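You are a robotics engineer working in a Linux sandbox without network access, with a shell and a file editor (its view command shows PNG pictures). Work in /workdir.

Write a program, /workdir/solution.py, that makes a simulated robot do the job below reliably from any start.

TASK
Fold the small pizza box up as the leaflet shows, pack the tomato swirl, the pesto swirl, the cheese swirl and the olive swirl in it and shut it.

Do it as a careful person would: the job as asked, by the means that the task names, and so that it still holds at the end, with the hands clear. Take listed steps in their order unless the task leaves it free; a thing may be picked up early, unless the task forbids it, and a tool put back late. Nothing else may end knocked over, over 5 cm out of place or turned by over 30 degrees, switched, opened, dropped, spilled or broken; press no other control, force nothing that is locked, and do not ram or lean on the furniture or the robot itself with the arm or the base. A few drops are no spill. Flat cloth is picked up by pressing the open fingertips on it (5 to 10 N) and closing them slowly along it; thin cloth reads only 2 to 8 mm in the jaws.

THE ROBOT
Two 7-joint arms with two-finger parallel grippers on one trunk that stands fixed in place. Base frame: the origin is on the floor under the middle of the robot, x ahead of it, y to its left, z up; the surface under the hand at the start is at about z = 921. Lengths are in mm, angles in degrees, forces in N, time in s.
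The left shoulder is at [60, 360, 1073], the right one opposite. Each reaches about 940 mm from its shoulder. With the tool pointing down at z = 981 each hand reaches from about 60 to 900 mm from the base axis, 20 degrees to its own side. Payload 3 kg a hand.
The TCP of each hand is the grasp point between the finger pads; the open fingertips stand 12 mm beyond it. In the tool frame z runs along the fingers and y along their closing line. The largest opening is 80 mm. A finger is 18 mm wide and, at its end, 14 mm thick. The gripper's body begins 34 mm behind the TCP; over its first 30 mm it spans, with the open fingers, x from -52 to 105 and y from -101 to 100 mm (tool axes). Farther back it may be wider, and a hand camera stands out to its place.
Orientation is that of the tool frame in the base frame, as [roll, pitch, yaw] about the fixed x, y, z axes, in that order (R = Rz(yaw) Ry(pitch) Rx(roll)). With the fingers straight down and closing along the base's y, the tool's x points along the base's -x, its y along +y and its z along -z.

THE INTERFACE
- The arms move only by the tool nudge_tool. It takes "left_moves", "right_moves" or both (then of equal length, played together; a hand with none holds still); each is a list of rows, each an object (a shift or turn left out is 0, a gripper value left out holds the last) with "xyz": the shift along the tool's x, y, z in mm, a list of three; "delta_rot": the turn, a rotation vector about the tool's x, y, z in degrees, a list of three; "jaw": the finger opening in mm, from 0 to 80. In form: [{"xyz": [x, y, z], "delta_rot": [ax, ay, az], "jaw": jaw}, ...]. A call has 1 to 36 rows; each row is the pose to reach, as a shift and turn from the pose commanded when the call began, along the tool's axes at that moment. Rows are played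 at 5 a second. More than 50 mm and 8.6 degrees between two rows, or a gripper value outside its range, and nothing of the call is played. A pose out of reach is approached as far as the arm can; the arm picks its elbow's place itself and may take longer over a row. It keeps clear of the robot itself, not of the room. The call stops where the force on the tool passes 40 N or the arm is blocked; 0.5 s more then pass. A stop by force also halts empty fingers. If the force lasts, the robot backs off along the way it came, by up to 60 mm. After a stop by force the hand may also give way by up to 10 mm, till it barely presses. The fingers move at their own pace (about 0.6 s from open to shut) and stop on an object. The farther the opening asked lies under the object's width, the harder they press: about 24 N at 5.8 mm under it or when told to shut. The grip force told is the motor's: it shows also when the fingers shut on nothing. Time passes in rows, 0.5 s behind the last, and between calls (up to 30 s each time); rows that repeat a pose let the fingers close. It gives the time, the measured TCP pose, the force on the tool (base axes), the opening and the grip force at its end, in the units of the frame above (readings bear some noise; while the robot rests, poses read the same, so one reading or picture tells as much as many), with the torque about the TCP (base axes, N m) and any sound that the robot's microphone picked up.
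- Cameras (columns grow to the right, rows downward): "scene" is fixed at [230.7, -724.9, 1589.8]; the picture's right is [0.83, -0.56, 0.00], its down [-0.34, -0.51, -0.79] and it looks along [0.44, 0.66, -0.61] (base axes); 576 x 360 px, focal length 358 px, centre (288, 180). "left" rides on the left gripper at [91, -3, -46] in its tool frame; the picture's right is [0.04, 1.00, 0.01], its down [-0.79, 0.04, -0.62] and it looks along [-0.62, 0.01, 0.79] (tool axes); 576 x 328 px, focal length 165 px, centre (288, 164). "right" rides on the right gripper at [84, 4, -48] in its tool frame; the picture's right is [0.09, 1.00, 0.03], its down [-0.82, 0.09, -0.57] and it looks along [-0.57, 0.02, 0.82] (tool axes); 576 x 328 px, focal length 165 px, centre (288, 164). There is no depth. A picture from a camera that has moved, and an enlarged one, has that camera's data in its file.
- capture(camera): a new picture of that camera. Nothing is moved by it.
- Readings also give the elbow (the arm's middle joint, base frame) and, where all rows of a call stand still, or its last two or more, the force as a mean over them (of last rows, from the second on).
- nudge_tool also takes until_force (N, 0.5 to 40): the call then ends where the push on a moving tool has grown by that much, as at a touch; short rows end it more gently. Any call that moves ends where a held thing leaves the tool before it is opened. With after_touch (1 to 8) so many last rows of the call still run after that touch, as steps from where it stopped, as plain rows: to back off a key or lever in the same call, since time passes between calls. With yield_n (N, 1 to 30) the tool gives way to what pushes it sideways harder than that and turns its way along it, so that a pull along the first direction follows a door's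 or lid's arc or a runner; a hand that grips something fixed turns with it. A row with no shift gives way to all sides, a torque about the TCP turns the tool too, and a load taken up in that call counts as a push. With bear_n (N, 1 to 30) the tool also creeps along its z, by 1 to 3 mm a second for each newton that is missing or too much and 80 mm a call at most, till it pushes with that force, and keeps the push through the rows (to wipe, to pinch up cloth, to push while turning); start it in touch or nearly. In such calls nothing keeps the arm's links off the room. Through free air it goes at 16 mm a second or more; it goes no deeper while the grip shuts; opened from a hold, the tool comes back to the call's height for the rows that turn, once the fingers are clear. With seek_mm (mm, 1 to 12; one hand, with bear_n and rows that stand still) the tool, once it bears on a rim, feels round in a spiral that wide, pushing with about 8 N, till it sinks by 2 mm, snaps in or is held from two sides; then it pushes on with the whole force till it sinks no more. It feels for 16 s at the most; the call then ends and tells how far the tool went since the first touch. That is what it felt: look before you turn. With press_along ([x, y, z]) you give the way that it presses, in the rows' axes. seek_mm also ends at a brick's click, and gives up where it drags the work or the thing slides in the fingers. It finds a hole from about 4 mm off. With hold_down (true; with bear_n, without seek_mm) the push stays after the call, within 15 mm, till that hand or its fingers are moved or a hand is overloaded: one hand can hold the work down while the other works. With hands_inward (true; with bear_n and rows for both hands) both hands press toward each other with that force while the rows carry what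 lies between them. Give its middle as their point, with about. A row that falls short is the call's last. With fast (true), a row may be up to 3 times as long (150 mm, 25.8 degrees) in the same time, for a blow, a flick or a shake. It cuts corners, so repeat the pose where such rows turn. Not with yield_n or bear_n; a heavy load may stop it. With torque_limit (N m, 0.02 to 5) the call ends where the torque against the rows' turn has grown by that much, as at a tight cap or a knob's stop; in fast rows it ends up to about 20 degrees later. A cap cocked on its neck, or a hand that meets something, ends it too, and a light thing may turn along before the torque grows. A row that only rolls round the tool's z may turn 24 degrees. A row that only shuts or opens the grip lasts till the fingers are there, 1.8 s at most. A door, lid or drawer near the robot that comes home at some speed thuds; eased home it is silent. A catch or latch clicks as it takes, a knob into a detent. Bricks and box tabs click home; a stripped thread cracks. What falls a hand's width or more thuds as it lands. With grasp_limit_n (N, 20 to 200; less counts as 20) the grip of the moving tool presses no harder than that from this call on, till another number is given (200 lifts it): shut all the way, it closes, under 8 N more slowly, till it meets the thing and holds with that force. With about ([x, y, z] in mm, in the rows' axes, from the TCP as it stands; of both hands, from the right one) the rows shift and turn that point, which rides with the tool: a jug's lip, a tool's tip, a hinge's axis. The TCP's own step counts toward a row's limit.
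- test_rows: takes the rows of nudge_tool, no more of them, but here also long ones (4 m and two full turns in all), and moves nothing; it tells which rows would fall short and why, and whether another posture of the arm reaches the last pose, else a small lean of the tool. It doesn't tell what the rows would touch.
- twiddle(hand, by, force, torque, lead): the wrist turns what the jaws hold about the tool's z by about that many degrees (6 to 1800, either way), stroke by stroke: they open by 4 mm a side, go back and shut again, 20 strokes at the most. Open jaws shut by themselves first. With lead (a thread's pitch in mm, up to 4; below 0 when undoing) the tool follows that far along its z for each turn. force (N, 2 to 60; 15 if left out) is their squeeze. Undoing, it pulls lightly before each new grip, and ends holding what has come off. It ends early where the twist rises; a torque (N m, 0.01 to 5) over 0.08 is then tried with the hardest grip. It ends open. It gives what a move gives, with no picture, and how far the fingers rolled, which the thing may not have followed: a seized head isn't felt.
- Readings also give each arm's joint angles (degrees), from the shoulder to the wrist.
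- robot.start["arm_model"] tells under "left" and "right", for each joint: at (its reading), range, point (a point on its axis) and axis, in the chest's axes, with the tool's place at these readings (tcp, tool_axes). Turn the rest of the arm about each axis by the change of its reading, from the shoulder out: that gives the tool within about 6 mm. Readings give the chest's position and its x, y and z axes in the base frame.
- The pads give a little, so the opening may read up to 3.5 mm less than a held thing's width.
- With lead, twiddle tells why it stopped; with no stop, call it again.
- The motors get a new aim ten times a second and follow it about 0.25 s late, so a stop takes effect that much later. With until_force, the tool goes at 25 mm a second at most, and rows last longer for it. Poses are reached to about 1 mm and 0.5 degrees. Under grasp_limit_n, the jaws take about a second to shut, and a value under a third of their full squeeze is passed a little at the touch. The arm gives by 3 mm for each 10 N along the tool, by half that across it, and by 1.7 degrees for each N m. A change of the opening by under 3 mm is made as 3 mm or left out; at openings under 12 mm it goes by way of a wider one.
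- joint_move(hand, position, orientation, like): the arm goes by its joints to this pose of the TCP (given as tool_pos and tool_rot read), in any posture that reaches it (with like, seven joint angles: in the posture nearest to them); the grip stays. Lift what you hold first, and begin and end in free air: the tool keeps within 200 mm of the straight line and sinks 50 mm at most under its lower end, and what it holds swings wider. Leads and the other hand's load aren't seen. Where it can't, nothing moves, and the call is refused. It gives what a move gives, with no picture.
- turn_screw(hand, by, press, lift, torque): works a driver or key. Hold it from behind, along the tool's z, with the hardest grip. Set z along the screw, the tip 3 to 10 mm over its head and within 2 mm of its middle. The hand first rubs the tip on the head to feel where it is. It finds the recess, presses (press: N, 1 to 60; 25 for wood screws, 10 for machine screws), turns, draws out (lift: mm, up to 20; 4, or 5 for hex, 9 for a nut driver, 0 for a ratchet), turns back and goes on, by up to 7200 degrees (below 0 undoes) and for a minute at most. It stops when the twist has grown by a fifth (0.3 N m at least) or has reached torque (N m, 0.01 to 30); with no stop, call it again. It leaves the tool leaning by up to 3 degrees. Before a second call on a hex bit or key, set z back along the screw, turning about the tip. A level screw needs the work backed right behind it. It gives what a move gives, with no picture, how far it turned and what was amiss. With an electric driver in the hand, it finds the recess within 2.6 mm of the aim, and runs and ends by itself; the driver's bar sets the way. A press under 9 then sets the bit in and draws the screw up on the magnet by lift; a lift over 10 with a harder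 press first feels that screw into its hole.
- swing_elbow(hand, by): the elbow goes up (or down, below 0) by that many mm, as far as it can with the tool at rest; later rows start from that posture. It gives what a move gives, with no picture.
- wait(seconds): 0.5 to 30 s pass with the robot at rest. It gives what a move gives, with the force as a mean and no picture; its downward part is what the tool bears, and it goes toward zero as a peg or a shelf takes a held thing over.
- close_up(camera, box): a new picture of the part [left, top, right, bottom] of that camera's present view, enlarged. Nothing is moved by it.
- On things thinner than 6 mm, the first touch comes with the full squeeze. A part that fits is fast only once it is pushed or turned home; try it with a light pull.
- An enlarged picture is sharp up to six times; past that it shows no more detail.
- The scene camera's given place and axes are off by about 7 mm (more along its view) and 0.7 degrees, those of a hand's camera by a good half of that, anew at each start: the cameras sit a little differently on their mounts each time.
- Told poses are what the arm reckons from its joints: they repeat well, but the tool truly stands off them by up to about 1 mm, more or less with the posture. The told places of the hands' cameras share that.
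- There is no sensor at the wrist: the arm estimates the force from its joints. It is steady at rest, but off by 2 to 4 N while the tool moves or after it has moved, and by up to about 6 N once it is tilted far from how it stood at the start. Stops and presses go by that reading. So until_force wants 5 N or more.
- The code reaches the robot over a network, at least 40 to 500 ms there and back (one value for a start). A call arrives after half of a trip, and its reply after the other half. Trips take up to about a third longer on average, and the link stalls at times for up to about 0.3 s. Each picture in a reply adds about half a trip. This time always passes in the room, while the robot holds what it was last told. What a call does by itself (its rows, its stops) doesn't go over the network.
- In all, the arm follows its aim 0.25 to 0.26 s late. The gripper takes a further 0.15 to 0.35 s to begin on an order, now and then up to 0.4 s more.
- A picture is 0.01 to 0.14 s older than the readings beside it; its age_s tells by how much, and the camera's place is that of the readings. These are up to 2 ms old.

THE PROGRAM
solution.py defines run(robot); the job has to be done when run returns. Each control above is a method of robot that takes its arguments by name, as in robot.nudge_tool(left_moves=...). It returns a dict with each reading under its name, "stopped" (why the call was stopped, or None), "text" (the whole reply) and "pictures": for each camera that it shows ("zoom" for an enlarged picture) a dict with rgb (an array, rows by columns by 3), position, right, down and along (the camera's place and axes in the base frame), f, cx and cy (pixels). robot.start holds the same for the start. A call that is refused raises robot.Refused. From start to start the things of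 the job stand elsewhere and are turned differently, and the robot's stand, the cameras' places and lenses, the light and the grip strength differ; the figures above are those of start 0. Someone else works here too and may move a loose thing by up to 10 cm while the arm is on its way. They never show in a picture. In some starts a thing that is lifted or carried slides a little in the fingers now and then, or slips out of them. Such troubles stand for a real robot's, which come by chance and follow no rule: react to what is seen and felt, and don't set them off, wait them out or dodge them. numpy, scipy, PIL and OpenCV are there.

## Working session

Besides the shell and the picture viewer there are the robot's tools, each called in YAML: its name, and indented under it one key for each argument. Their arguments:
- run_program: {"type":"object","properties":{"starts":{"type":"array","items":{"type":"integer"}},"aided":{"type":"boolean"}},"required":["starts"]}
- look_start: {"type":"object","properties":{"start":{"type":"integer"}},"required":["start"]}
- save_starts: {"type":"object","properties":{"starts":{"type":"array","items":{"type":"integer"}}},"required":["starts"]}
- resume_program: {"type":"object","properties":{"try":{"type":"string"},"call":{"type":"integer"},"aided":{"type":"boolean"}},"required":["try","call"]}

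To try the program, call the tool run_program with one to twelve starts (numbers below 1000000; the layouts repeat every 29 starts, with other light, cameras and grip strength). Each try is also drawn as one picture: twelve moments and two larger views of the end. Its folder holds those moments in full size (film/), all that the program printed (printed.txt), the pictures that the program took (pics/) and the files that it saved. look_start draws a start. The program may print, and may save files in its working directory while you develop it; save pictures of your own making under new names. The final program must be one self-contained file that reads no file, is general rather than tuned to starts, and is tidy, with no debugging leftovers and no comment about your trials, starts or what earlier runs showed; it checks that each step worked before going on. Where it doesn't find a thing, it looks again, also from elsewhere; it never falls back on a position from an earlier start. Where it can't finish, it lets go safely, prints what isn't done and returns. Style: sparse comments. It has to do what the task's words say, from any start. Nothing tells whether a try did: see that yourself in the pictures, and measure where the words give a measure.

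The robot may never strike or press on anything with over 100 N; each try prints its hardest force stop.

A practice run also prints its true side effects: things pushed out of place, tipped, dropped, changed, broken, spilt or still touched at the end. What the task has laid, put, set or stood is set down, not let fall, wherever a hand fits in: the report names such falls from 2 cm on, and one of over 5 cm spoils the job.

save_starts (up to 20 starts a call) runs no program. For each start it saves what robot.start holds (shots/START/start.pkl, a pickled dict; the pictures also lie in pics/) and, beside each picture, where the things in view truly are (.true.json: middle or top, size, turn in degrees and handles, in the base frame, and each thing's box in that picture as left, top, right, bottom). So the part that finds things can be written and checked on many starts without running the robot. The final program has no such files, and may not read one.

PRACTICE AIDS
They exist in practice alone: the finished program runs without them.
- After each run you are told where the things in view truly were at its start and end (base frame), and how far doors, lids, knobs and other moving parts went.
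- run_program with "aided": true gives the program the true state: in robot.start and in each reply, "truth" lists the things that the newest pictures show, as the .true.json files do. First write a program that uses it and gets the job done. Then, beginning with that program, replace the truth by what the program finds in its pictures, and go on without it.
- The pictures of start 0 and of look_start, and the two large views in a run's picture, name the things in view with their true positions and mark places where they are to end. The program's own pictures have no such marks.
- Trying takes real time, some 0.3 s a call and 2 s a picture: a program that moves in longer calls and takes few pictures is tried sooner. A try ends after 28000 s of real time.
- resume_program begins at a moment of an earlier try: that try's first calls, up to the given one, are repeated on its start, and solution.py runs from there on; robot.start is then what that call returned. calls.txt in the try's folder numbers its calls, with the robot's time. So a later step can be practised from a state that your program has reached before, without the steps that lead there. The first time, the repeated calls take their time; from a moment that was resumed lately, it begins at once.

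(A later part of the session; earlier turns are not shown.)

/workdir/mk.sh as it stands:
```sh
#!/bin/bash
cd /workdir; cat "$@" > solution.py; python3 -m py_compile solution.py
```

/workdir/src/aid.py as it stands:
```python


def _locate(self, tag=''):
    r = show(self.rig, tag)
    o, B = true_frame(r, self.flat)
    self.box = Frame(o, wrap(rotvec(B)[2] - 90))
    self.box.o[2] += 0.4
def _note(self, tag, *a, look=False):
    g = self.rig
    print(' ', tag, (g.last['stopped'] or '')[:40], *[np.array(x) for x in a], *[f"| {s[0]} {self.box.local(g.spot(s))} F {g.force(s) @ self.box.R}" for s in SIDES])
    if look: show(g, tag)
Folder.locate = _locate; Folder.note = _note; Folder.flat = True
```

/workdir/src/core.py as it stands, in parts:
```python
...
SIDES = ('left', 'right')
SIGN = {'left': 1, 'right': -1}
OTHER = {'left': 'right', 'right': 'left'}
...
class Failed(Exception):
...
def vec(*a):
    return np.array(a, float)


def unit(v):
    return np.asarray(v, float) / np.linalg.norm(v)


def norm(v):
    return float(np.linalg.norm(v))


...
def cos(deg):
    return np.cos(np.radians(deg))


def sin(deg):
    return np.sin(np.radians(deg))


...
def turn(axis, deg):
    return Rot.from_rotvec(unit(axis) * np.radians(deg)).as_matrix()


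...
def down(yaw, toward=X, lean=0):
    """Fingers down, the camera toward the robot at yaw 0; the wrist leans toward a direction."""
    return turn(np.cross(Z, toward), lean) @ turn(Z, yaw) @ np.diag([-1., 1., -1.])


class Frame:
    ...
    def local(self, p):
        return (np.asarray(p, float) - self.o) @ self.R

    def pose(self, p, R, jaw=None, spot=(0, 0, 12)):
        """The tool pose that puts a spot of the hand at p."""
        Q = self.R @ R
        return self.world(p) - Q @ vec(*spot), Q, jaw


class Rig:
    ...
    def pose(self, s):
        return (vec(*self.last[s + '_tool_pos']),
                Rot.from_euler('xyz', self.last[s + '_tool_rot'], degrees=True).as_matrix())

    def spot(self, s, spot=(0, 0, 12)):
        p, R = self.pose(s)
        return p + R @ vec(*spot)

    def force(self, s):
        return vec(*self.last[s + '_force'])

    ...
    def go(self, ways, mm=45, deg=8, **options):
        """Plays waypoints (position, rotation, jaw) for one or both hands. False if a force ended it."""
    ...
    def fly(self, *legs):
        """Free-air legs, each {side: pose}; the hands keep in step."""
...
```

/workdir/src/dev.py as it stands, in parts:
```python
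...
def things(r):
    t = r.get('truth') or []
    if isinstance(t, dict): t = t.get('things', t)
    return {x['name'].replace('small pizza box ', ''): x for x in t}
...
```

```bash
cd /workdir && cat > src/fold.py <<'EOF'


CARD = 3.2
HIGH = 100
TOE = (-9, 0, 12)


class Folder:
    def __init__(self, robot):
        self.robot = robot
        self.rig = Rig(robot)
        self.angle = {}

    def lifted(self, s, z=HIGH):
        p, R = self.rig.cmd[s]
        return p + Z * max(0, self.box.o[2] + z + 12 - p[2]), R

    def travel(self, goals, height=HIGH):
        """Up, apart, round, together and down."""
        g, b = self.rig, self.box
        up = {s: self.lifted(s, height) for s in SIDES}
        over = {s: (vec(p[0], p[1], max(p[2], b.o[2] + height + 12)), R, jaw) for s, (p, R, jaw) in goals.items()}
        across = b.R @ Y if abs(b.yaw) < 30 else Y
        middle = np.mean([over.get(s, up[s])[0] @ across for s in SIDES])

        def apart(poses):
            return {s: (p + across * SIGN[s] * max(0, 150 - SIGN[s] * (p @ across - middle)), *rest)
                    for s, (p, *rest) in poses.items()}

        g.fly(up, apart(up), apart(over), over, goals)

    def work(self, s, way, **options):
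        if not self.rig.go({s: way}, **options):
            raise Failed('a force stop: ' + self.rig.last['stopped'])

    def hold(self, s, force=20, brace=0):
        p, R = self.rig.cmd[s]
        self.work(s, [(p, R)] * 6, bear_n=force, hold_down=True, press_along=(R.T @ unit(brace - Z)).tolist())

    def touch(self, s, depth):
        g = self.rig
        p, R = g.cmd[s]
        return not g.go({s: [(p - Z * depth, R)]}, mm=2, until_force=6)

    def let_go(self, *sides, z=HIGH, jaw=None):
        g = self.rig
        for s in sides:
            g.cmd[s] = g.pose(s)
        if jaw:
            g.go({s: [(*g.cmd[s], jaw)] * 3 for s in sides})
        g.fly({s: self.lifted(s, z) for s in sides})

    def pry(self, s, holder, hinge, out, length, yaw, top=50, jaw=60, lean=3.4):
        """Lifts a flat flap off the table with a finger pad pressed on its edge."""
        g, b = self.rig, self.box
        toe = (0, np.sign(down(yaw)[:, 1] @ out) * jaw / 2, 12)

        def at(r, z):
            return b.pose(hinge + out * r + Z * z, down(yaw, out, np.interp(z, [10, 35], [lean, 14])), jaw, toe)

        def where():
            p = b.local(g.spot(s, toe)) - hinge
            return vec(p @ out, p[2])

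        self.travel({s: at(length + 9, 9), OTHER[s]: holder})
        self.hold(OTHER[s], 22, b.R @ out * 0.2)
        for bite in (7, 7.5, 8.5, 9.5):
            self.work(s, [at(length + 9, 9)])
            self.touch(s, 16)
            floor = where()[1]
            self.work(s, [at(length + 3, floor)] + [at(r, floor) for r in np.linspace(length + 1, length - bite, 6)])
            edge = where()[0]
            self.note('bite', where())
            r = length - bite

            def arc(*angles):
                return [at(r * cos(a), floor + r * sin(a)) for a in angles]

            self.work(s, arc(*range(3, 22, 3), *[21] * 8))
            self.note('low', where())
            self.work(s, arc(*range(25, top, 5), top, top))
            reach = norm(where() - (0, floor))
            self.note('top', where(), round(reach, 1))
            self.work(s, [at((length + 12) * cos(a), (length + 12) * sin(a)) for a in (top - 10, 20)], mm=12)
            if reach > r + 2:
                return
        raise Failed('a flap would not come off the table')

    def fold_over(self, s, hinge, out, radius, yaw, start, end, dwell=5):
        """Pushes a raised flap over with the shut fingers and waits for the crease to set."""
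        def at(a, r=radius):
            p = hinge + turn(np.cross(out, Z), a) @ (out * r - Z * CARD / 2) + Z * CARD / 2
            return self.box.pose(p, down(yaw, out, np.interp(a, [0, 90], [4, 20])), 0, TOE)

        yield at(start, radius + 22)
        self.work(s, [at(a) for a in np.linspace(start, end, int((end - start) / 7) + 1)], mm=10)
        self.robot.wait(seconds=dwell)
        self.note('over', look=True)
        self.work(s, [at(a) for a in np.linspace(end, 60, 7)] + [at(55, radius + 25)])

    def raise_side(self, s, over):
        k, b = SIGN[s], self.box
        steps = self.fold_over(s, vec(0, 86.5 * k, 0), Y * k, 42, -90 * k, 4, over)
        self.travel({s: next(steps), OTHER[s]: b.pose((0, -40 * k, 8), down(90 * k, -Y * k, 8), 0)})
        self.hold(OTHER[s])
        next(steps, None)
        self.let_go(*SIDES)

    def pinch_wall(self, s, u, yaw, lean=15):
        return self.box.pose((u, 86.5 * SIGN[s], 34), down(yaw, X * np.sign(u), lean), 44)

    def grip_wall(self, s):
        self.work(s, [(*self.rig.cmd[s], 0)] * 4)
        self.hold(s, 16)

    def fold_ear(self, s, end, over):
        """One hand holds a side wall while the other sweeps its ear in."""
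        k, b, w = SIGN[s], self.box, OTHER[s]
        yaw = 90 + 90 * end

        def at(a, r=42, z=34):
            along, normal = vec(end * cos(a), -k * sin(a), 0), vec(end * sin(a), k * cos(a), 0)
            corner = np.sign(np.round(normal, 3)) * (9, 13.5, 0)
            return b.pose(vec(88.3 * end, 86.5 * k, z) + along * r + normal * CARD / 2 + corner * 1, down(yaw), 0)

        self.travel({s: self.pinch_wall(s, -55 * end, 180 - yaw), w: at(-25)})
        self.grip_wall(s)
        self.note('gripped')
        self.work(w, [at(a) for a in np.linspace(-25, over, 24)], mm=10)
        self.robot.wait(seconds=5)
        self.note('over', look=True)
        self.work(w, [at(a) for a in np.linspace(over, 65, 7)])
        self.let_go(w)
        self.let_go(s, jaw=40)
EOF
python3 - <<'EOF'
s=open('/workdir/src/fold.py').read()
s=s.replace("""            corner = np.sign(np.round(normal, 3)) * (9, 13.5, 0)
            return b.pose(vec(88.3 * end, 86.5 * k, z) + along * r + normal * CARD / 2 + corner * 1, down(yaw), 0)""",
"""            clear = np.abs(normal) @ (9, 13.5, 0) + CARD / 2
            return b.pose(vec(88.3 * end, 86.5 * k, z) + along * r + normal * clear, down(yaw), 0)""")
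open('/workdir/src/fold.py','w').write(s)
EOF
cat > src/e8.py <<'EOF'

def run(robot):
    f=Folder(robot); g=f.rig; g.scene=robot.start['pictures']['scene']
    f.locate(); f.flat=False
    for s in SIDES:
        k=SIGN[s]; b=f.box
        f.pry(s,b.pose((0,-45*k,9),down(90*k,-Y*k,22),0),vec(0,86.5*k,0),Y*k,51,0)
        f.let_go(*SIDES); f.locate('pried')
    for s in SIDES:
        f.raise_side(s,142); f.locate('side')
    for s in SIDES:
        for end in (1,-1):
            f.fold_ear(s,end,140 if end>0 else 150); f.locate('ear')
EOF
./mk.sh src/core.py src/fold.py src/dev.py src/aid.py src/clash.py src/e8.py
```

```text
(no output)
```

resume_program:
  try: "014_start26"
  call: 11
  aided: true

```text
start 26: the program crashed; ended at 32 s after 7 calls; force stops 1, the hardest at 40 N; side effects: bake box is still touched; picture: runs/019_start26/film.png
truly, at the start (base frame, mm): small pizza box middle [706.0, -223.0, 919.0], turned 60.0 degrees; tomato swirl middle [759.0, 195.0, 940.0], turned -152.0 degrees; small pizza box inside top [704.0, -223.0, 920.0], turned 60.0 degrees; pesto swirl middle [742.0, 267.0, 940.0], turned -112.0 degrees; cheese swirl middle [852.0, 218.0, 940.0], turned -30.0 degrees; olive swirl middle [851.0, 287.0, 940.0], turned -65.0 degrees; small pizza box left lid wing middle [453.0, -197.0, 919.0], turned to 0.0 degrees (shut 90.0, open 0.0); small pizza box left back ear middle [549.0, -263.0, 919.0], turned to 0.0 degrees (shut 90.0, open 0.0); small pizza box lid middle [506.0, -110.0, 919.0], turned to 0.0 degrees (shut 90.0, open 0.0); small pizza box back wall middle [604.0, -165.0, 919.0], turned to -0.0 degrees (shut 90.0, open 0.0); small pizza box lid flap middle [413.0, -57.0, 919.0],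 turned to 0.0 degrees (shut 90.0, open 0.0); small pizza box right lid wing middle [554.0, -20.0, 919.0], turned to 0.0 degrees (shut 90.0, open 0.0); small pizza box left side middle [650.0, -321.0, 919.0], turned to 0.0 degrees (shut 90.0, open 0.0); small serving board middle [785.0, 254.0, 923.0], turned -82.0 degrees; small pizza box right back ear middle [660.0, -68.0, 919.0], turned to 0.0 degrees (shut 90.0, open 0.0); small pizza box right side middle [761.0, -126.0, 919.0], turned to 0.0 degrees (shut 90.0, open 0.0)
truly, at the end (base frame, mm): small pizza box middle [504.0, -116.0, 919.0], turned 81.0 degrees; tomato swirl middle [759.0, 195.0, 940.0], turned -152.0 degrees; small pizza box inside top [502.0, -116.0, 920.0], turned 81.0 degrees; pesto swirl middle [742.0, 267.0, 940.0], turned -112.0 degrees; cheese swirl middle [852.0, 218.0, 940.0], turned -30.0 degrees; olive swirl middle [851.0, 287.0, 940.0], turned -65.0 degrees; small pizza box right side middle [521.0, -5.0, 919.0], turned to 0.0 degrees (shut 90.0, open 0.0); small pizza box left side middle [487.0, -227.0, 919.0], turned to 0.2 degrees (shut 90.0, open 0.0); small pizza box right front ear middle [637.0, -23.0, 919.0], turned to 0.1 degrees (shut 90.0, open 0.0); small pizza box right back ear middle [406.0, 12.0, 919.0], turned to 0.0 degrees (shut 90.0, open 0.0); small pizza box front wall middle [620.0, -134.0, 919.0], turned to 0.1 degrees (shut 90.0, open 0.0); small pizza box back wall middle [388.0, -99.0, 919.0], turned to 0.4 degrees (shut 90.0, open 0.0); small pizza box left front ear middle [603.0, -245.0, 919.0], turned to 0.1 degrees (shut 90.0, open 0.0); small pizza box left back ear middle [372.0, -209.0, 919.0], turned to 0.1 degrees (shut 90.0, open 0.0);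 small pizza box wall top middle [649.0, -138.0, 919.0], turned to -0.0 degrees (shut 90.0, open 0.0); small pizza box inner wall middle [677.0, -143.0, 919.0], turned to -0.0 degrees (shut 90.0, open 0.0)
truly, parts that move: small pizza box left lid wing turns from 90 (shut) to 0 (open) degrees: 0 at the start, 0 to 0 on the way, 0 at the end; small pizza box left back ear turns from 90 (shut) to 0 (open) degrees: 0 at the start, 0 to 0.1 on the way, 0.1 at the end; small pizza box lid turns from 90 (shut) to 0 (open) degrees: 0 at the start, -2 to 0 on the way, -2 at the end; small pizza box back wall turns from 90 (shut) to 0 (open) degrees: -0 at the start, -0 to 0.9 on the way, 0.4 at the end; small pizza box lid flap turns from 90 (shut) to 0 (open) degrees: 0 at the start, 0 to 0 on the way, 0 at the end; small pizza box right lid wing turns from 90 (shut) to 0 (open) degrees: 0 at the start, 0 to 0.1 on the way, 0.1 at the end; small pizza box left side turns from 90 (shut) to 0 (open) degrees: 0 at the start, 0 to 0.2 on the way, 0.2 at the end; small pizza box right back ear turns from 90 (shut) to 0 (open) degrees: 0 at the start, 0 to 0 on the way, 0 at the end
##  18.6 [504.0, -115.0, 919.0] 81.0  ld -2
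  bite  [48.8  1.9] | l [  0.8 105.4   3.5] F [ 0.7 12.6  0.7] | r [  1.1 -43.8   6.4] F [-4.8 -6.4 20.9]
Traceback (most recent call last):
  File "solution.py", line 387, in run
    f.pry(s,b.pose((0,-45*k,9),down(90*k,-Y*k,22),0),vec(0,86.5*k,0),Y*k,51,0)
    ~~~~~^^^^^^^^^^^^^^^^^^^^^^^^^^^^^^^^^^^^^^^^^^^^^^^^^^^^^^^^^^^^^^^^^^^^^
  File "solution.py", line 253, in pry
    self.work(s, arc(*range(3, 22, 3), *[21] * 8))
    ~~~~~~~~~^^^^^^^^^^^^^^^^^^^^^^^^^^^^^^^^^^^^^
  File "solution.py", line 208, in work
    raise Failed('a force stop: ' + self.rig.last['stopped'])
<run_path>.Failed: a force stop: stopped in row 7 (right hand): the force on the tool passed its limit at 40 N (the readings are from after the stop); the commanded pose is now the measured one
```

```bash
cd /workdir && cat > src/e9.py <<'EOF'

def run(robot):
    f=Folder(robot); g=f.rig; g.scene=robot.start['pictures']['scene']
    f.locate(); f.flat=False; b=f.box
    s='left'; hinge=vec(35,86.5,0); out=Y; length=51
    L=lambda a:turn(np.cross(Z,Y),a)
    tests=[('pad60',L(3.4)@down(0),60,(0,30,12),0),('pad80',L(2.2)@down(0),80,(0,40,12),0),('pad80press',L(2.4)@down(0),80,(0,40,12),3),
      ('pad pitch15',L(2.6)@down(0,X,15),80,(-9,40,12),0),('pad pitch-15',L(2.6)@down(0,X,-15),80,(9,40,12),0),
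      ('pad yaw20',L(2.8)@down(-20),80,(9,40,12),0),
      ('back0',down(0),0,(0,-13.5,12),0),('back in8',L(-8)@down(0),0,(0,-13.5,12),0),('back open',L(-2)@down(0),80,(0,-53.5,12),0),
      ('x in8',L(-8)@down(-90),0,(-9,0,12),0),('x in25',L(-25)@down(-90),0,(-9,0,12),0)]
    first=True
    for name,R,jaw,toe,press in tests:
        corner=lambda r,z:b.pose(hinge+out*r+Z*z,R,jaw,toe)
        def where():
            p=b.local(g.spot(s,toe))-hinge; return p@out,p[2]
        if first:
            f.travel({s:corner(length+10,10),'right':b.pose((-40,-45,8),down(90,-Y,6),0)}); f.hold('right',18); first=False
        else: g.fly({s:corner(length+14,25)},{s:corner(length+10,8)})
        f.touch(s,16); z0=where()[1]
        pre=4.5+(jaw==60)
        ok=g.go({s:[corner(length+2,z0-press),corner(length-pre,z0-press),corner(length-pre,z0-press)]},mm=2.5)
        r0=where()[0]; F=g.force(s)@b.R
        line='%s z0 %.1f r %.1f F %.0f:'%(name,z0,r0,F[1])
        for a in range(4,25,4):
            ok=g.go({s:[corner((length-pre)*cos(a),z0+(length-pre)*sin(a))]})
            r,z=where(); rr=np.hypot(r,z-z0); aa=np.degrees(np.arctan2(z-z0,r))
            line+=' %.0f(%.1f)'%(aa,rr-length+pre)
            if not ok: line+=' STOP'; f.hold('right',18); break
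            if rr<length-pre+1.2: break
        T=things(robot.capture(camera='left')); print(line,'flap',T['right side']['now'],T['small pizza box']['centre'][:2])
        g.go({s:[corner(length+10,z+3)]},mm=10)
        if T['right side']['now']>8:
            g.go({s:[corner(40,45),corner(40,5),corner(40,5),corner(40,5),corner(40,5),corner(40,25)]},mm=15) if jaw==0 else None
        T=things(robot.capture(camera='left')); print('    rest',T['right side']['now'])
    f.let_go(*SIDES); f.locate()
EOF
./mk.sh src/core.py src/fold.py src/dev.py src/aid.py src/clash.py src/e9.py
```

```text
(no output)
```

resume_program:
  try: "014_start26"
  call: 11
  aided: true

```text
start 26: the program ran to its end; ended at 128 s after 98 calls; force stops 0; side effects: none; picture: runs/020_start26/film.png
truly, at the start (base frame, mm): small pizza box middle [706.0, -223.0, 919.0], turned 60.0 degrees; tomato swirl middle [759.0, 195.0, 940.0], turned -152.0 degrees; small pizza box inside top [704.0, -223.0, 920.0], turned 60.0 degrees; pesto swirl middle [742.0, 267.0, 940.0], turned -112.0 degrees; cheese swirl middle [852.0, 218.0, 940.0], turned -30.0 degrees; olive swirl middle [851.0, 287.0, 940.0], turned -65.0 degrees; small pizza box left lid wing middle [453.0, -197.0, 919.0], turned to 0.0 degrees (shut 90.0, open 0.0); small pizza box left back ear middle [549.0, -263.0, 919.0], turned to 0.0 degrees (shut 90.0, open 0.0); small pizza box lid middle [506.0, -110.0, 919.0], turned to 0.0 degrees (shut 90.0, open 0.0); small pizza box back wall middle [604.0, -165.0, 919.0], turned to -0.0 degrees (shut 90.0, open 0.0); small pizza box lid flap middle [413.0, -57.0, 919.0], turned to 0.0 degrees (shut 90.0, open 0.0); small pizza box right lid wing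 middle [554.0, -20.0, 919.0], turned to 0.0 degrees (shut 90.0, open 0.0); small pizza box left side middle [650.0, -321.0, 919.0], turned to 0.0 degrees (shut 90.0, open 0.0); small serving board middle [785.0, 254.0, 923.0], turned -82.0 degrees; small pizza box right back ear middle [660.0, -68.0, 919.0], turned to 0.0 degrees (shut 90.0, open 0.0); small pizza box right side middle [761.0, -126.0, 919.0], turned to 0.0 degrees (shut 90.0, open 0.0)
truly, at the end (base frame, mm): small pizza box middle [506.0, -118.0, 919.0], turned 79.0 degrees; tomato swirl middle [759.0, 195.0, 940.0], turned -152.0 degrees; small pizza box inside top [504.0, -118.0, 921.0], turned 79.0 degrees; pesto swirl middle [742.0, 267.0, 940.0], turned -112.0 degrees; cheese swirl middle [852.0, 218.0, 940.0], turned -30.0 degrees; olive swirl middle [851.0, 287.0, 940.0], turned -65.0 degrees; small pizza box right side middle [527.0, -8.0, 921.0], turned to 5.3 degrees (shut 90.0, open 0.0); small pizza box left side middle [485.0, -228.0, 919.0], turned to 0.7 degrees (shut 90.0, open 0.0); small pizza box back wall middle [391.0, -96.0, 919.0], turned to 0.4 degrees (shut 90.0, open 0.0); small pizza box left back ear middle [370.0, -206.0, 919.0], turned to 0.1 degrees (shut 90.0, open 0.0); small pizza box right front ear middle [642.0, -30.0, 921.0], turned to 0.1 degrees (shut 90.0, open 0.0); small pizza box right back ear middle [412.0, 14.0, 921.0], turned to 0.0 degrees (shut 90.0, open 0.0); small pizza box front wall middle [621.0, -140.0, 919.0], turned to 0.0 degrees (shut 90.0, open 0.0); small pizza box left front ear middle [601.0, -250.0, 919.0], turned to 0.1 degrees (shut 90.0, open 0.0); small pizza box wall top middle [650.0, -145.0, 919.0], turned to -0.0 degrees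 (shut 90.0, open 0.0); small pizza box lid middle [281.0, -75.0, 919.0], turned to -0.7 degrees (shut 90.0, open 0.0)
truly, parts that move: small pizza box left lid wing turns from 90 (shut) to 0 (open) degrees: 0 at the start, 0 to 0 on the way, 0 at the end; small pizza box left back ear turns from 90 (shut) to 0 (open) degrees: 0 at the start, 0 to 0.1 on the way, 0.1 at the end; small pizza box lid turns from 90 (shut) to 0 (open) degrees: 0 at the start, -2 to 0 on the way, -0.7 at the end; small pizza box back wall turns from 90 (shut) to 0 (open) degrees: -0 at the start, -0 to 0.9 on the way, 0.4 at the end; small pizza box lid flap turns from 90 (shut) to 0 (open) degrees: 0 at the start, 0 to 0 on the way, 0 at the end; small pizza box right lid wing turns from 90 (shut) to 0 (open) degrees: 0 at the start, 0 to 0.1 on the way, 0.1 at the end; small pizza box left side turns from 90 (shut) to 0 (open) degrees: 0 at the start, 0 to 0.7 on the way, 0.7 at the end; small pizza box right back ear turns from 90 (shut) to 0 (open) degrees: 0 at the start, 0 to 0 on the way, 0 at the end
##  18.6 [504.0, -115.0, 919.0] 81.0  ld -2
   !! hand gap 14 at row 0/1 t 32.5
pad60 z0 1.7 r 48.8 F 8: 3(2.9) 6(2.7) 9(2.6) 16(-0.5) flap 0.1 [505.0, -116.0]
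    rest 0.1
   !! hand gap 6 at row 6/8 t 37.5
   !! hand gap 5 at row 0/1 t 39.8
   !! hand gap 5 at row 0/1 t 40.6
   !! hand gap 4 at row 0/1 t 41.5
pad80 z0 1.3 r 48.4 F 6: 3(2.0) 6(1.8) 12(-0.8) flap 0.6 [505.0, -116.0]
   !! hand gap 12 at row 0/2 t 42.3
    rest 0.6
   !! hand gap 7 at row 6/8 t 46.7
   !! hand gap 6 at row 0/1 t 48.9
   !! hand gap 5 at row 0/1 t 49.8
   !! hand gap 5 at row 0/1 t 50.6
   !! hand gap 4 at row 0/1 t 51.4
pad80press z0 1.3 r 48.5 F 9: 3(1.8) 6(1.7) 9(1.9) 16(-1.0) flap 0.0 [505.0, -117.0]
   !! hand gap 12 at row 0/2 t 52.4
    rest 0.0
pad pitch15 z0 1.4 r 48.1 F 6: 2(1.3) 6(1.6) 12(-0.3) flap 0.2 [505.0, -116.0]
    rest 0.2
   !! hand gap 8 at row 5/6 t 63.2
   !! hand gap 6 at row 7/8 t 65.2
   !! hand gap -1 at row 5/8 t 67.2
   !! hand gap -1 at row 0/1 t 69.4
pad pitch-15 z0 1.7 r 47.7 F 5: 3(1.2) flap 2.6 [505.0, -116.0]
   !! hand gap 1 at row 0/2 t 70.2
    rest 1.2
   !! hand gap 8 at row 0/5 t 71.5
   !! hand gap 11 at row 7/8 t 73.3
   !! hand gap -1 at row 6/8 t 75.2
   !! hand gap -1 at row 0/1 t 77.4
   !! hand gap -2 at row 0/1 t 78.2
   !! hand gap -2 at row 0/1 t 79.1
   !! hand gap -3 at row 0/1 t 79.9
   !! hand gap -3 at row 0/1 t 80.7
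   !! hand gap -4 at row 0/1 t 81.6
pad yaw20 z0 1.6 r 51.8 F 11: 2(5.0) 6(4.7) 9(4.8) 12(4.3) 16(4.8) 20(4.3) flap 18.6 [506.0, -119.0]
   !! hand gap 4 at row 0/2 t 82.4
    rest 3.6
back0 z0 1.0 r 46.8 F 2: 5(0.6) flap 3.6 [506.0, -118.0]
    rest 3.6
back in8 z0 0.9 r 47.2 F 4: 4(0.3) flap 7.1 [506.0, -118.0]
    rest 6.2
back open z0 0.8 r 47.5 F 4: 3(0.8) flap 8.8 [506.0, -118.0]
    rest 5.9
x in8 z0 0.9 r 47.5 F 6: 4(0.5) flap 6.4 [506.0, -118.0]
    rest 6.3
x in25 z0 0.8 r 49.4 F 7: 3(1.7) 7(1.6) 12(-0.5) flap 5.3 [507.0, -118.0]
    rest 5.3
##  127.6 [506.0, -118.0, 919.0] 79.0  rse 5
```

```bash
cd /workdir
cat > src/e10.py <<'EOF'

def run(robot):
    f=Folder(robot); g=f.rig; g.scene=robot.start['pictures']['scene']
    f.locate(); f.flat=False; b=f.box
    s='left'; hinge=vec(0,86.5,0); out=Y; length=51
    L=lambda a:turn(np.cross(Z,Y),a)
    X0=(-9,0,12)
    tests=[('x0',L(0)@down(-90),0,X0,5),('x0',L(0)@down(-90),0,X0,7.5),('x in4',L(-4)@down(-90),0,X0,6),('x in12',L(-12)@down(-90),0,X0,6),('x out4',L(4)@down(-90),0,X0,6),
           ('x0 open',L(0)@down(-90),60,X0,6),('x corner',L(-2)@down(-70),0,(-9,-13.5,12),6),('x corner',L(-2)@down(-110),0,(-9,13.5,12),6)]
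    first=True
    ang=lambda:things(robot.capture(camera='left'))['right side']['now']
    for name,R,jaw,toe,pre in tests:
        corner=lambda r,z:b.pose(hinge+out*r+Z*z,R,jaw,toe)
        def where():
            p=b.local(g.spot(s,toe))-hinge; return p@out,p[2]
        if first:
            f.travel({s:corner(length+10,10),'right':b.pose((0,-40,8),down(90,-Y,6),0)}); f.hold('right',18); first=False
        else: g.fly({s:corner(length+14,25)},{s:corner(length+10,8)})
        f.touch(s,16); z0=where()[1]
        ok=g.go({s:[corner(length+2,z0),corner(length-2-pre,z0),corner(length-2-pre,z0)]},mm=2.5)
        r0=where()[0]; F=g.force(s)@b.R
        line='%s z0 %.1f r %.1f F %.0f:'%(name,z0,r0,F[1])
        for h in (3,5,7):
            ok=g.go({s:[corner(length-2-pre,z0+h)]},mm=1.5)
            r,z=where(); line+=' dz %.1f r %.1f flap %.1f |'%(z-z0,r,ang())
            if not ok: line+=' STOP'; f.hold('right',18); break
        g.go({s:[corner(length+6,z0+h)]},mm=3)
        a=ang(); print(line,'rest',a)
        if a>1:
            g.go({s:[corner(length+6,20),corner(36,20),corner(36,0),corner(36,0),corner(36,20)]},mm=10); print('   reset',ang())
    f.let_go(*SIDES); f.locate()
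EOF
./mk.sh src/core.py src/fold.py src/dev.py src/aid.py src/clash.py src/e10.py
```

```text
(no output)
```

resume_program:
  try: "014_start26"
  call: 11
  aided: true

```text
start 26: the program crashed; ended at 26 s after 3 calls; force stops 1, the hardest at 40 N; side effects: none; picture: runs/021_start26/film.png
truly, at the start (base frame, mm): small pizza box middle [706.0, -223.0, 919.0], turned 60.0 degrees; tomato swirl middle [759.0, 195.0, 940.0], turned -152.0 degrees; small pizza box inside top [704.0, -223.0, 920.0], turned 60.0 degrees; pesto swirl middle [742.0, 267.0, 940.0], turned -112.0 degrees; cheese swirl middle [852.0, 218.0, 940.0], turned -30.0 degrees; olive swirl middle [851.0, 287.0, 940.0], turned -65.0 degrees; small pizza box left lid wing middle [453.0, -197.0, 919.0], turned to 0.0 degrees (shut 90.0, open 0.0); small pizza box left back ear middle [549.0, -263.0, 919.0], turned to 0.0 degrees (shut 90.0, open 0.0); small pizza box lid middle [506.0, -110.0, 919.0], turned to 0.0 degrees (shut 90.0, open 0.0); small pizza box back wall middle [604.0, -165.0, 919.0], turned to -0.0 degrees (shut 90.0, open 0.0); small pizza box lid flap middle [413.0, -57.0, 919.0], turned to 0.0 degrees (shut 90.0, open 0.0); small pizza box right lid wing middle [554.0, -20.0, 919.0], turned to 0.0 degrees (shut 90.0, open 0.0); small pizza box left side middle [650.0, -321.0, 919.0], turned to 0.0 degrees (shut 90.0, open 0.0); small serving board middle [785.0, 254.0, 923.0], turned -82.0 degrees; small pizza box right back ear middle [660.0, -68.0, 919.0], turned to 0.0 degrees (shut 90.0, open 0.0); small pizza box right side middle [761.0, -126.0, 919.0], turned to 0.0 degrees (shut 90.0, open 0.0)
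truly, at the end (base frame, mm): small pizza box middle [504.0, -115.0, 919.0], turned 81.0 degrees; tomato swirl middle [759.0, 195.0, 940.0], turned -152.0 degrees; small pizza box inside top [502.0, -115.0, 921.0], turned 81.0 degrees; pesto swirl middle [742.0, 267.0, 940.0], turned -112.0 degrees; cheese swirl middle [852.0, 218.0, 940.0], turned -30.0 degrees; olive swirl middle [851.0, 287.0, 940.0], turned -65.0 degrees; small pizza box right side middle [520.0, -4.0, 919.0], turned to 0.1 degrees (shut 90.0, open 0.0); small pizza box left side middle [487.0, -226.0, 919.0], turned to 0.2 degrees (shut 90.0, open 0.0); small pizza box front wall middle [620.0, -133.0, 919.0], turned to 0.0 degrees (shut 90.0, open 0.0); small pizza box back wall middle [388.0, -98.0, 919.0], turned to 0.5 degrees (shut 90.0, open 0.0); small pizza box right front ear middle [636.0, -22.0, 919.0], turned to 0.1 degrees (shut 90.0, open 0.0); small pizza box right back ear middle [405.0, 13.0, 919.0], turned to 0.1 degrees (shut 90.0, open 0.0); small pizza box left back ear middle [371.0, -209.0, 919.0], turned to 0.1 degrees (shut 90.0, open 0.0); small pizza box left front ear middle [603.0, -243.0, 919.0], turned to 0.1 degrees (shut 90.0, open 0.0); small pizza box wall top middle [648.0, -137.0, 919.0], turned to -0.0 degrees (shut 90.0, open 0.0); small pizza box inner wall middle [676.0, -141.0, 919.0], turned to 0.0 degrees (shut 90.0, open 0.0)
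truly, parts that move: small pizza box left lid wing turns from 90 (shut) to 0 (open) degrees: 0 at the start, 0 to 0 on the way, 0 at the end; small pizza box left back ear turns from 90 (shut) to 0 (open) degrees: 0 at the start, 0 to 0.1 on the way, 0.1 at the end; small pizza box lid turns from 90 (shut) to 0 (open) degrees: 0 at the start, -2 to 0 on the way, -2 at the end; small pizza box back wall turns from 90 (shut) to 0 (open) degrees: -0 at the start, -0 to 0.9 on the way, 0.5 at the end; small pizza box lid flap turns from 90 (shut) to 0 (open) degrees: 0 at the start, 0 to 0 on the way, 0 at the end; small pizza box right lid wing turns from 90 (shut) to 0 (open) degrees: 0 at the start, 0 to 0.1 on the way, 0.1 at the end; small pizza box left side turns from 90 (shut) to 0 (open) degrees: 0 at the start, 0 to 0.2 on the way, 0.2 at the end; small pizza box right back ear turns from 90 (shut) to 0 (open) degrees: 0 at the start, 0 to 0.1 on the way, 0.1 at the end
##  18.6 [504.0, -115.0, 919.0] 81.0  ld -2
Traceback (most recent call last):
  File "solution.py", line 397, in run
    f.travel({s:corner(length+10,10),'right':b.pose((0,-40,8),down(90,-Y,6),0)}); f.hold('right',18); first=False
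                                                                                  ~~~~~~^^^^^^^^^^^^
  File "solution.py", line 212, in hold
    self.work(s, [(p, R)] * 6, bear_n=force, hold_down=True, press_along=(R.T @ unit(brace - Z)).tolist())
    ~~~~~~~~~^^^^^^^^^^^^^^^^^^^^^^^^^^^^^^^^^^^^^^^^^^^^^^^^^^^^^^^^^^^^^^^^^^^^^^^^^^^^^^^^^^^^^^^^^^^^^
  File "solution.py", line 208, in work
    raise Failed('a force stop: ' + self.rig.last['stopped'])
<run_path>.Failed: a force stop: stopped in row 3 (right hand): the force on the tool passed its limit at 40 N (the readings are from after the stop); the commanded pose is now the measured one
```

```bash
cd /workdir
python3 - <<'EOF'
s=open('src/fold.py').read()
i=s.index("    def hold("); j=s.index("    def touch(")
s=s[:i]+'''    def hold(self, s, depth=9, height=CARD, brace=0):
        """Presses the fingertips down on the card; the arm's give makes about 2 N a millimetre."""
        g = self.rig
        p, R = g.cmd[s]
        low = g.spot(s)[2] - np.abs(R[2, :2]) @ (9, 13.5)
        self.work(s, [(p + Z * (self.box.o[2] + height - depth - low) + brace, R)], mm=2)

'''+s[j:]
open('src/fold.py','w').write(s)
s=open('src/e10.py').read()
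s=s.replace("f.hold('right',18); first=False","f.hold('right',9); first=False; f.note('held')").replace("f.touch(s,16); z0=where()[1]","z0=-1.5").replace("f.hold('right',18); break","f.hold('right',9); break")
s=s.replace("g.go({s:[corner(length+2,z0),","g.go({s:[corner(length+6,z0),").replace("r0=where()[0];","r0,z0=where();")
open('src/e10.py','w').write(s)
EOF
./mk.sh src/core.py src/fold.py src/dev.py src/aid.py src/clash.py src/e10.py
```

```text
(no output)
```

resume_program:
  try: "014_start26"
  call: 11
  aided: true

```text
start 26: the program ran to its end; ended at 110 s after 84 calls; force stops 0; side effects: none; picture: runs/022_start26/film.png
truly, at the start (base frame, mm): small pizza box middle [706.0, -223.0, 919.0], turned 60.0 degrees; tomato swirl middle [759.0, 195.0, 940.0], turned -152.0 degrees; small pizza box inside top [704.0, -223.0, 920.0], turned 60.0 degrees; pesto swirl middle [742.0, 267.0, 940.0], turned -112.0 degrees; cheese swirl middle [852.0, 218.0, 940.0], turned -30.0 degrees; olive swirl middle [851.0, 287.0, 940.0], turned -65.0 degrees; small pizza box left lid wing middle [453.0, -197.0, 919.0], turned to 0.0 degrees (shut 90.0, open 0.0); small pizza box left back ear middle [549.0, -263.0, 919.0], turned to 0.0 degrees (shut 90.0, open 0.0); small pizza box lid middle [506.0, -110.0, 919.0], turned to 0.0 degrees (shut 90.0, open 0.0); small pizza box back wall middle [604.0, -165.0, 919.0], turned to -0.0 degrees (shut 90.0, open 0.0); small pizza box lid flap middle [413.0, -57.0, 919.0], turned to 0.0 degrees (shut 90.0, open 0.0); small pizza box right lid wing middle [554.0, -20.0, 919.0], turned to 0.0 degrees (shut 90.0, open 0.0); small pizza box left side middle [650.0, -321.0, 919.0], turned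 to 0.0 degrees (shut 90.0, open 0.0); small serving board middle [785.0, 254.0, 923.0], turned -82.0 degrees; small pizza box right back ear middle [660.0, -68.0, 919.0], turned to 0.0 degrees (shut 90.0, open 0.0); small pizza box right side middle [761.0, -126.0, 919.0], turned to 0.0 degrees (shut 90.0, open 0.0)
truly, at the end (base frame, mm): small pizza box middle [505.0, -117.0, 919.0], turned 81.0 degrees; tomato swirl middle [759.0, 195.0, 940.0], turned -152.0 degrees; small pizza box inside top [503.0, -117.0, 921.0], turned 81.0 degrees; pesto swirl middle [742.0, 267.0, 940.0], turned -112.0 degrees; cheese swirl middle [852.0, 218.0, 940.0], turned -30.0 degrees; olive swirl middle [851.0, 287.0, 940.0], turned -65.0 degrees; small pizza box right side middle [522.0, -6.0, 919.0], turned to 0.2 degrees (shut 90.0, open 0.0); small pizza box left side middle [488.0, -228.0, 919.0], turned to 0.2 degrees (shut 90.0, open 0.0); small pizza box right back ear middle [406.0, 11.0, 919.0], turned to 0.0 degrees (shut 90.0, open 0.0); small pizza box back wall middle [389.0, -99.0, 919.0], turned to 0.6 degrees (shut 90.0, open 0.0); small pizza box front wall middle [621.0, -134.0, 919.0], turned to 0.0 degrees (shut 90.0, open 0.0); small pizza box left back ear middle [373.0, -210.0, 919.0], turned to 0.1 degrees (shut 90.0, open 0.0); small pizza box left front ear middle [605.0, -245.0, 919.0], turned to 0.1 degrees (shut 90.0, open 0.0); small pizza box right front ear middle [638.0, -23.0, 919.0], turned to 0.1 degrees (shut 90.0, open 0.0); small pizza box wall top middle [650.0, -138.0, 919.0], turned to -0.0 degrees (shut 90.0, open 0.0); small pizza box inner wall middle [678.0, -143.0, 919.0], turned to -0.0 degrees (shut 90.0, open 0.0)
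truly, parts that move: small pizza box left lid wing turns from 90 (shut) to 0 (open) degrees: 0 at the start, 0 to 0 on the way, 0 at the end; small pizza box left back ear turns from 90 (shut) to 0 (open) degrees: 0 at the start, 0 to 0.1 on the way, 0.1 at the end; small pizza box lid turns from 90 (shut) to 0 (open) degrees: 0 at the start, -2 to 0 on the way, -1.2 at the end; small pizza box back wall turns from 90 (shut) to 0 (open) degrees: -0 at the start, -0 to 0.9 on the way, 0.6 at the end; small pizza box lid flap turns from 90 (shut) to 0 (open) degrees: 0 at the start, 0 to 0 on the way, 0 at the end; small pizza box right lid wing turns from 90 (shut) to 0 (open) degrees: 0 at the start, 0 to 0.1 on the way, 0.1 at the end; small pizza box left side turns from 90 (shut) to 0 (open) degrees: 0 at the start, 0 to 0.2 on the way, 0.2 at the end; small pizza box right back ear turns from 90 (shut) to 0 (open) degrees: 0 at the start, 0 to 0 on the way, 0 at the end
##  18.6 [504.0, -115.0, 919.0] 81.0  ld -2
  held  | l [  0.4 156.7   9.8] F [1.8 0.9 0.5] | r [  0.2 -39.1   3.8] F [-6.1 -3.8 19.8]
x0 z0 1.0 r 49.1 F 15: dz 0.8 r 48.8 flap 1.3 | dz 3.1 r 48.6 flap 3.8 | dz 5.3 r 48.4 flap 5.0 | rest 0.8
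x0 z0 0.8 r 47.9 F 18: dz 1.5 r 47.8 flap 2.6 | dz 3.4 r 47.3 flap 4.4 | dz 4.9 r 47.0 flap 5.0 | rest 0.9
x in4 z0 0.8 r 48.0 F 14: dz 1.6 r 47.9 flap 2.5 | dz 3.4 r 47.6 flap 4.9 | dz 5.3 r 47.7 flap 6.8 | rest 0.6
x in12 z0 0.8 r 48.5 F 14: dz 1.6 r 48.3 flap 2.6 | dz 3.3 r 48.2 flap 4.6 | dz 5.2 r 47.9 flap 6.8 | rest 0.4
x out4 z0 1.9 r 47.8 F 14: dz 2.2 r 47.9 flap 1.5 | dz 5.0 r 43.2 flap 0.9 | dz 7.3 r 43.1 flap 0.9 | rest 0.9
x0 open z0 0.8 r 48.2 F 15: dz 1.3 r 47.9 flap 2.4 | dz 2.5 r 47.9 flap 3.8 | dz 5.1 r 47.4 flap 5.3 | rest 0.8
x corner z0 0.7 r 47.4 F 12: dz 1.3 r 46.9 flap 2.3 | dz 2.7 r 46.9 flap 3.7 | dz 4.8 r 46.7 flap 6.3 | rest 0.9
x corner z0 0.8 r 47.6 F 13: dz 1.2 r 47.0 flap 2.4 | dz 2.8 r 47.1 flap 4.2 | dz 4.8 r 46.5 flap 6.8 | rest 0.2
##  110.2 [505.0, -117.0, 919.0] 81.0
```

```bash
cd /workdir
cat > src/e11.py <<'EOF'

def run(robot):
    f=Folder(robot); g=f.rig; g.scene=robot.start['pictures']['scene']
    f.locate(); f.flat=False; b=f.box
    for s,hinge,out,length,yaw,hp,hyaw,name,lean,pre in [
      ('left',vec(0,86.5,0),Y,51,-90,(0,-40,8),90,'right side',5,7),('right',vec(0,-86.5,0),-Y,51,90,(0,40,8),-90,'left side',12,5.5),
      ('left',vec(-240,81.6,0),Y,42.9,-90,(-240,-40,8),90,'right lid wing',20,7),('right',vec(-240,-82.8,0),-Y,41.7,90,(-240,40,8),-90,'left lid wing',8,9)]:
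        R=down(yaw,-out,lean)
        corner=lambda r,z:b.pose(hinge+out*r+Z*z,R,0,TOE)
        def where():
            p=b.local(g.spot(s,TOE))-hinge; return p@out,p[2]
        ang=lambda:things(robot.capture(camera=s)).get(name,{}).get('now',-99)
        f.travel({s:corner(length+10,10),OTHER[s]:b.pose(hp,down(hyaw,-out,6),0)}); f.hold(OTHER[s],9)
        g.go({s:[corner(length+6,-1.5),corner(length-pre,-1.5),corner(length-pre,-1.5)]},mm=2.5)
        r0,z0=where(); line='%s lean %d z0 %.1f r %.1f F %.0f:'%(name,lean,z0,r0,g.force(s)@b.R@out)
        for a in range(8,49,8):
            ok=g.go({s:[corner((length-pre)*cos(x),z0+(length-pre)*sin(x)) for x in (a-6,a-4,a-2,a)]})
            r,z=where(); t=ang(); line+=' %.0f/%.0f(%.1f)'%(np.degrees(np.arctan2(z-z0,r)),t,np.hypot(r,z-z0)-length+pre)
            if not ok: line+=' STOP'; break
            if t<a/2-2: break
        g.go({s:[corner(length+10,z)]},mm=5)
        print(line,'rest',ang())
        f.let_go(*SIDES); f.locate(); b=f.box
EOF
./mk.sh src/core.py src/fold.py src/dev.py src/aid.py src/clash.py src/e11.py
```

```text
(no output)
```

resume_program:
  try: "014_start26"
  call: 11
  aided: true

```text
start 26: the program crashed; ended at 68 s after 35 calls; force stops 0; side effects: none; picture: runs/023_start26/film.png
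truly, at the start (base frame, mm): small pizza box middle [706.0, -223.0, 919.0], turned 60.0 degrees; tomato swirl middle [759.0, 195.0, 940.0], turned -152.0 degrees; small pizza box inside top [704.0, -223.0, 920.0], turned 60.0 degrees; pesto swirl middle [742.0, 267.0, 940.0], turned -112.0 degrees; cheese swirl middle [852.0, 218.0, 940.0], turned -30.0 degrees; olive swirl middle [851.0, 287.0, 940.0], turned -65.0 degrees; small pizza box left lid wing middle [453.0, -197.0, 919.0], turned to 0.0 degrees (shut 90.0, open 0.0); small pizza box left back ear middle [549.0, -263.0, 919.0], turned to 0.0 degrees (shut 90.0, open 0.0); small pizza box lid middle [506.0, -110.0, 919.0], turned to 0.0 degrees (shut 90.0, open 0.0); small pizza box back wall middle [604.0, -165.0, 919.0], turned to -0.0 degrees (shut 90.0, open 0.0); small pizza box lid flap middle [413.0, -57.0, 919.0], turned to 0.0 degrees (shut 90.0, open 0.0); small pizza box right lid wing middle [554.0, -20.0, 919.0], turned to 0.0 degrees (shut 90.0, open 0.0); small pizza box left side middle [650.0, -321.0, 919.0], turned to 0.0 degrees (shut 90.0, open 0.0); small serving board middle [785.0, 254.0, 923.0], turned -82.0 degrees; small pizza box right back ear middle [660.0, -68.0, 919.0], turned to 0.0 degrees (shut 90.0, open 0.0); small pizza box right side middle [761.0, -126.0, 919.0], turned to 0.0 degrees (shut 90.0, open 0.0)
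truly, at the end (base frame, mm): small pizza box middle [505.0, -120.0, 919.0], turned 82.0 degrees; tomato swirl middle [759.0, 195.0, 940.0], turned -152.0 degrees; small pizza box inside top [503.0, -120.0, 921.0], turned 82.0 degrees; pesto swirl middle [742.0, 267.0, 940.0], turned -112.0 degrees; cheese swirl middle [852.0, 218.0, 940.0], turned -30.0 degrees; olive swirl middle [851.0, 287.0, 940.0], turned -65.0 degrees; small pizza box right lid wing middle [290.0, 15.0, 919.0], turned to 1.4 degrees (shut 90.0, open 0.0); small pizza box left lid wing middle [260.0, -187.0, 919.0], turned to 0.8 degrees (shut 90.0, open 0.0); small pizza box right back ear middle [406.0, 8.0, 919.0], turned to -0.0 degrees (shut 90.0, open 0.0); small pizza box left back ear middle [373.0, -214.0, 919.0], turned to 0.1 degrees (shut 90.0, open 0.0); small pizza box lid middle [278.0, -87.0, 919.0], turned to -0.7 degrees (shut 90.0, open 0.0); small pizza box lid flap middle [172.0, -71.0, 918.0], turned to 0.0 degrees (shut 90.0, open 0.0); small pizza box back wall middle [389.0, -103.0, 919.0], turned to 0.4 degrees (shut 90.0, open 0.0); small pizza box right side middle [521.0, -9.0, 919.0], turned to 0.1 degrees (shut 90.0, open 0.0); small pizza box left side middle [488.0, -231.0, 919.0], turned to 0.0 degrees (shut 90.0, open 0.0); small pizza box right front ear middle [638.0, -27.0, 919.0], turned to 0.4 degrees (shut 90.0, open 0.0)
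truly, parts that move: small pizza box left lid wing turns from 90 (shut) to 0 (open) degrees: 0 at the start, 0 to 0.8 on the way, 0.8 at the end; small pizza box left back ear turns from 90 (shut) to 0 (open) degrees: 0 at the start, 0 to 0.1 on the way, 0.1 at the end; small pizza box lid turns from 90 (shut) to 0 (open) degrees: 0 at the start, -6.4 to 0 on the way, -0.7 at the end; small pizza box back wall turns from 90 (shut) to 0 (open) degrees: -0 at the start, -3.7 to 0.9 on the way, 0.4 at the end; small pizza box lid flap turns from 90 (shut) to 0 (open) degrees: 0 at the start, 0 to 0 on the way, 0 at the end; small pizza box right lid wing turns from 90 (shut) to 0 (open) degrees: 0 at the start, 0 to 1.4 on the way, 1.4 at the end; small pizza box left side turns from 90 (shut) to 0 (open) degrees: 0 at the start, 0 to 12.9 on the way, 0 at the end; small pizza box right back ear turns from 90 (shut) to 0 (open) degrees: 0 at the start, 0 to 0 on the way, -0 at the end
##  18.6 [504.0, -115.0, 919.0] 81.0  ld -2
right side lean 5 z0 0.7 r 49.4 F 15: 5/5(5.0) 16/0(0.3) rest 0.1
##  35.8 [504.0, -116.0, 919.0] 81.0 
left side lean 12 z0 0.2 r 50.1 F 15: 6/6(4.3) 13/13(4.1) 25/0(-0.3) rest 0.0
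##  52.0 [505.0, -115.0, 919.0] 81.0 
right lid wing lean 20 z0 -1.8 r 36.4 F 3: 6/1(0.3) rest 1.4
##  65.8 [505.0, -120.0, 919.0] 82.0 
Traceback (most recent call last):
  File "solution.py", line 396, in run
    f.travel({s:corner(length+10,10),OTHER[s]:b.pose(hp,down(hyaw,-out,6),0)}); f.hold(OTHER[s],9)
    ~~~~~~~~^^^^^^^^^^^^^^^^^^^^^^^^^^^^^^^^^^^^^^^^^^^^^^^^^^^^^^^^^^^^^^^^^^
  File "solution.py", line 204, in travel
    g.fly(up, apart(up), apart(over), over, goals)
    ~~~~~^^^^^^^^^^^^^^^^^^^^^^^^^^^^^^^^^^^^^^^^^
  File "solution.py", line 172, in fly
    if not self.go(ways, mm=50, deg=8.5):
           ~~~~~~~^^^^^^^^^^^^^^^^^^^^^^
  File "solution.py", line 382, in _checked
    return _go(self, ways, mm, deg, **o)
  File "solution.py", line 133, in go
    raise Failed('the %s hand fell short of its pose' % s + self.last['text'])
<run_path>.Failed: the left hand fell short of its posetime_s: 68.0
left_tool_pos: [287.9, 58.7, 1029.1]
left_tool_rot: [179.8, -20.1, 81.4]
left_force: [-0.2, 1.4, 1.5]
left_moment: [-0.1, -0.06, 0.17]
left_opening: 0.0
left_gripper_force: 21.2
left_joint angles: [32.1, -19.6, 25.6, 142.6, -5.8, 70.1, -40.6]
left_elbow: [10.8, 349.0, 1396.0]
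right_tool_pos: [241.6, -256.1, 1028.7]
right_tool_rot: [-180.0, 5.8, -98.9]
right_force: [-0.3, 0.2, 0.1]
right_moment: [0.11, 0.18, -0.06]
right_opening: 0.0
right_gripper_force: 21.1
right_joint angles: [-18.5, -90.6, 38.5, 173.7, 44.5, 96.0, -95.1]
right_elbow: [-224.0, -210.9, 1133.9]
right hand out of reach, approached as far as the arm can: row 5 (row 5: the arm would meet the robot's body; short by 27.0 mm and 0.0 degrees)
left joints allow a turn about the tool's z of: [170.0, -200.0]
right joints allow a turn about the tool's z of: [40.0, -110.0]
chest position: [0.2, 0.0, 1072.8]
chest axes: [[1.0, -0.0001, 0.0], [0.0001, 1.0, 0.0001], [0.0, -0.0001, 1.0]]
```

```bash
cd /workdir
cat > src/e12.py <<'EOF'

def run(robot):
    f=Folder(robot); g=f.rig; g.scene=robot.start['pictures']['scene']
    f.locate(); f.flat=False; b=f.box
    for s,hinge,out,length,yaw,hp,hyaw,name,lean,pre,top in [
      ('left',vec(0,86.5,0),Y,51,-90,(0,-40,8),90,'right side',18,6,16),('right',vec(0,-86.5,0),-Y,51,90,(0,40,8),-90,'left side',24,5,24),
      ('right',vec(146,0,0),X,52.5,180,(0,0,8),0,'inner wall',24,6,24)]:
        corner=lambda r,z,l:b.pose(hinge+out*r+Z*z,down(yaw,-out,l),0,TOE)
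        def where():
            p=b.local(g.spot(s,TOE))-hinge; return p@out,p[2]
        def ang():
            T=things(robot.capture(camera=s)); return [T.get(n,{}).get('now') for n in ([name] if out[1] else ['front wall','wall top','inner wall'])]
        L=lambda a:min(lean,a+10)
        f.travel({s:corner(length+10,10,10),OTHER[s]:b.pose(hp,down(hyaw,-out,12),0)}); f.hold(OTHER[s],9)
        g.go({s:[corner(length+6,-1.5,10),corner(length-pre,-1.5,10),corner(length-pre,-1.5,10)]},mm=2.5)
        r0,z0=where(); print('%s lean %d z0 %.1f r %.1f F %.0f:'%(name,lean,z0,r0,g.force(s)@b.R@out))
        arc=lambda a,r,l:corner(r*cos(a),z0+r*sin(a),l)
        g.go({s:[arc(a,length-pre,L(a)) for a in range(2,top+1,2)]}); print(' up',ang())
        robot.wait(seconds=4); print(' held',ang())
        g.go({s:[arc(a,length-pre,L(a)) for a in np.linspace(top,6,4)]+[arc(6,length+6,10)]},mm=5); print(' rest',ang())
        g.go({s:[corner(length+6,-.5,2),corner(length-4,-.5,2)]},mm=3); print(' in',np.array(where()),g.force(s)@b.R@out,ang())
        g.go({s:[arc(a,np.interp(a,[10,30],[length-4,length-8]),np.interp(a,[10,50],[2,-10])) for a in range(4,53,4)]}); print(' 52',np.array(where()),g.force(s)@b.R@out,ang())
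        g.go({s:[arc(20,length+20,-10)]},mm=10)
        f.let_go(*SIDES); f.locate(); b=f.box
EOF
./mk.sh src/core.py src/fold.py src/dev.py src/aid.py src/clash.py src/e12.py
```

```text
(no output)
```

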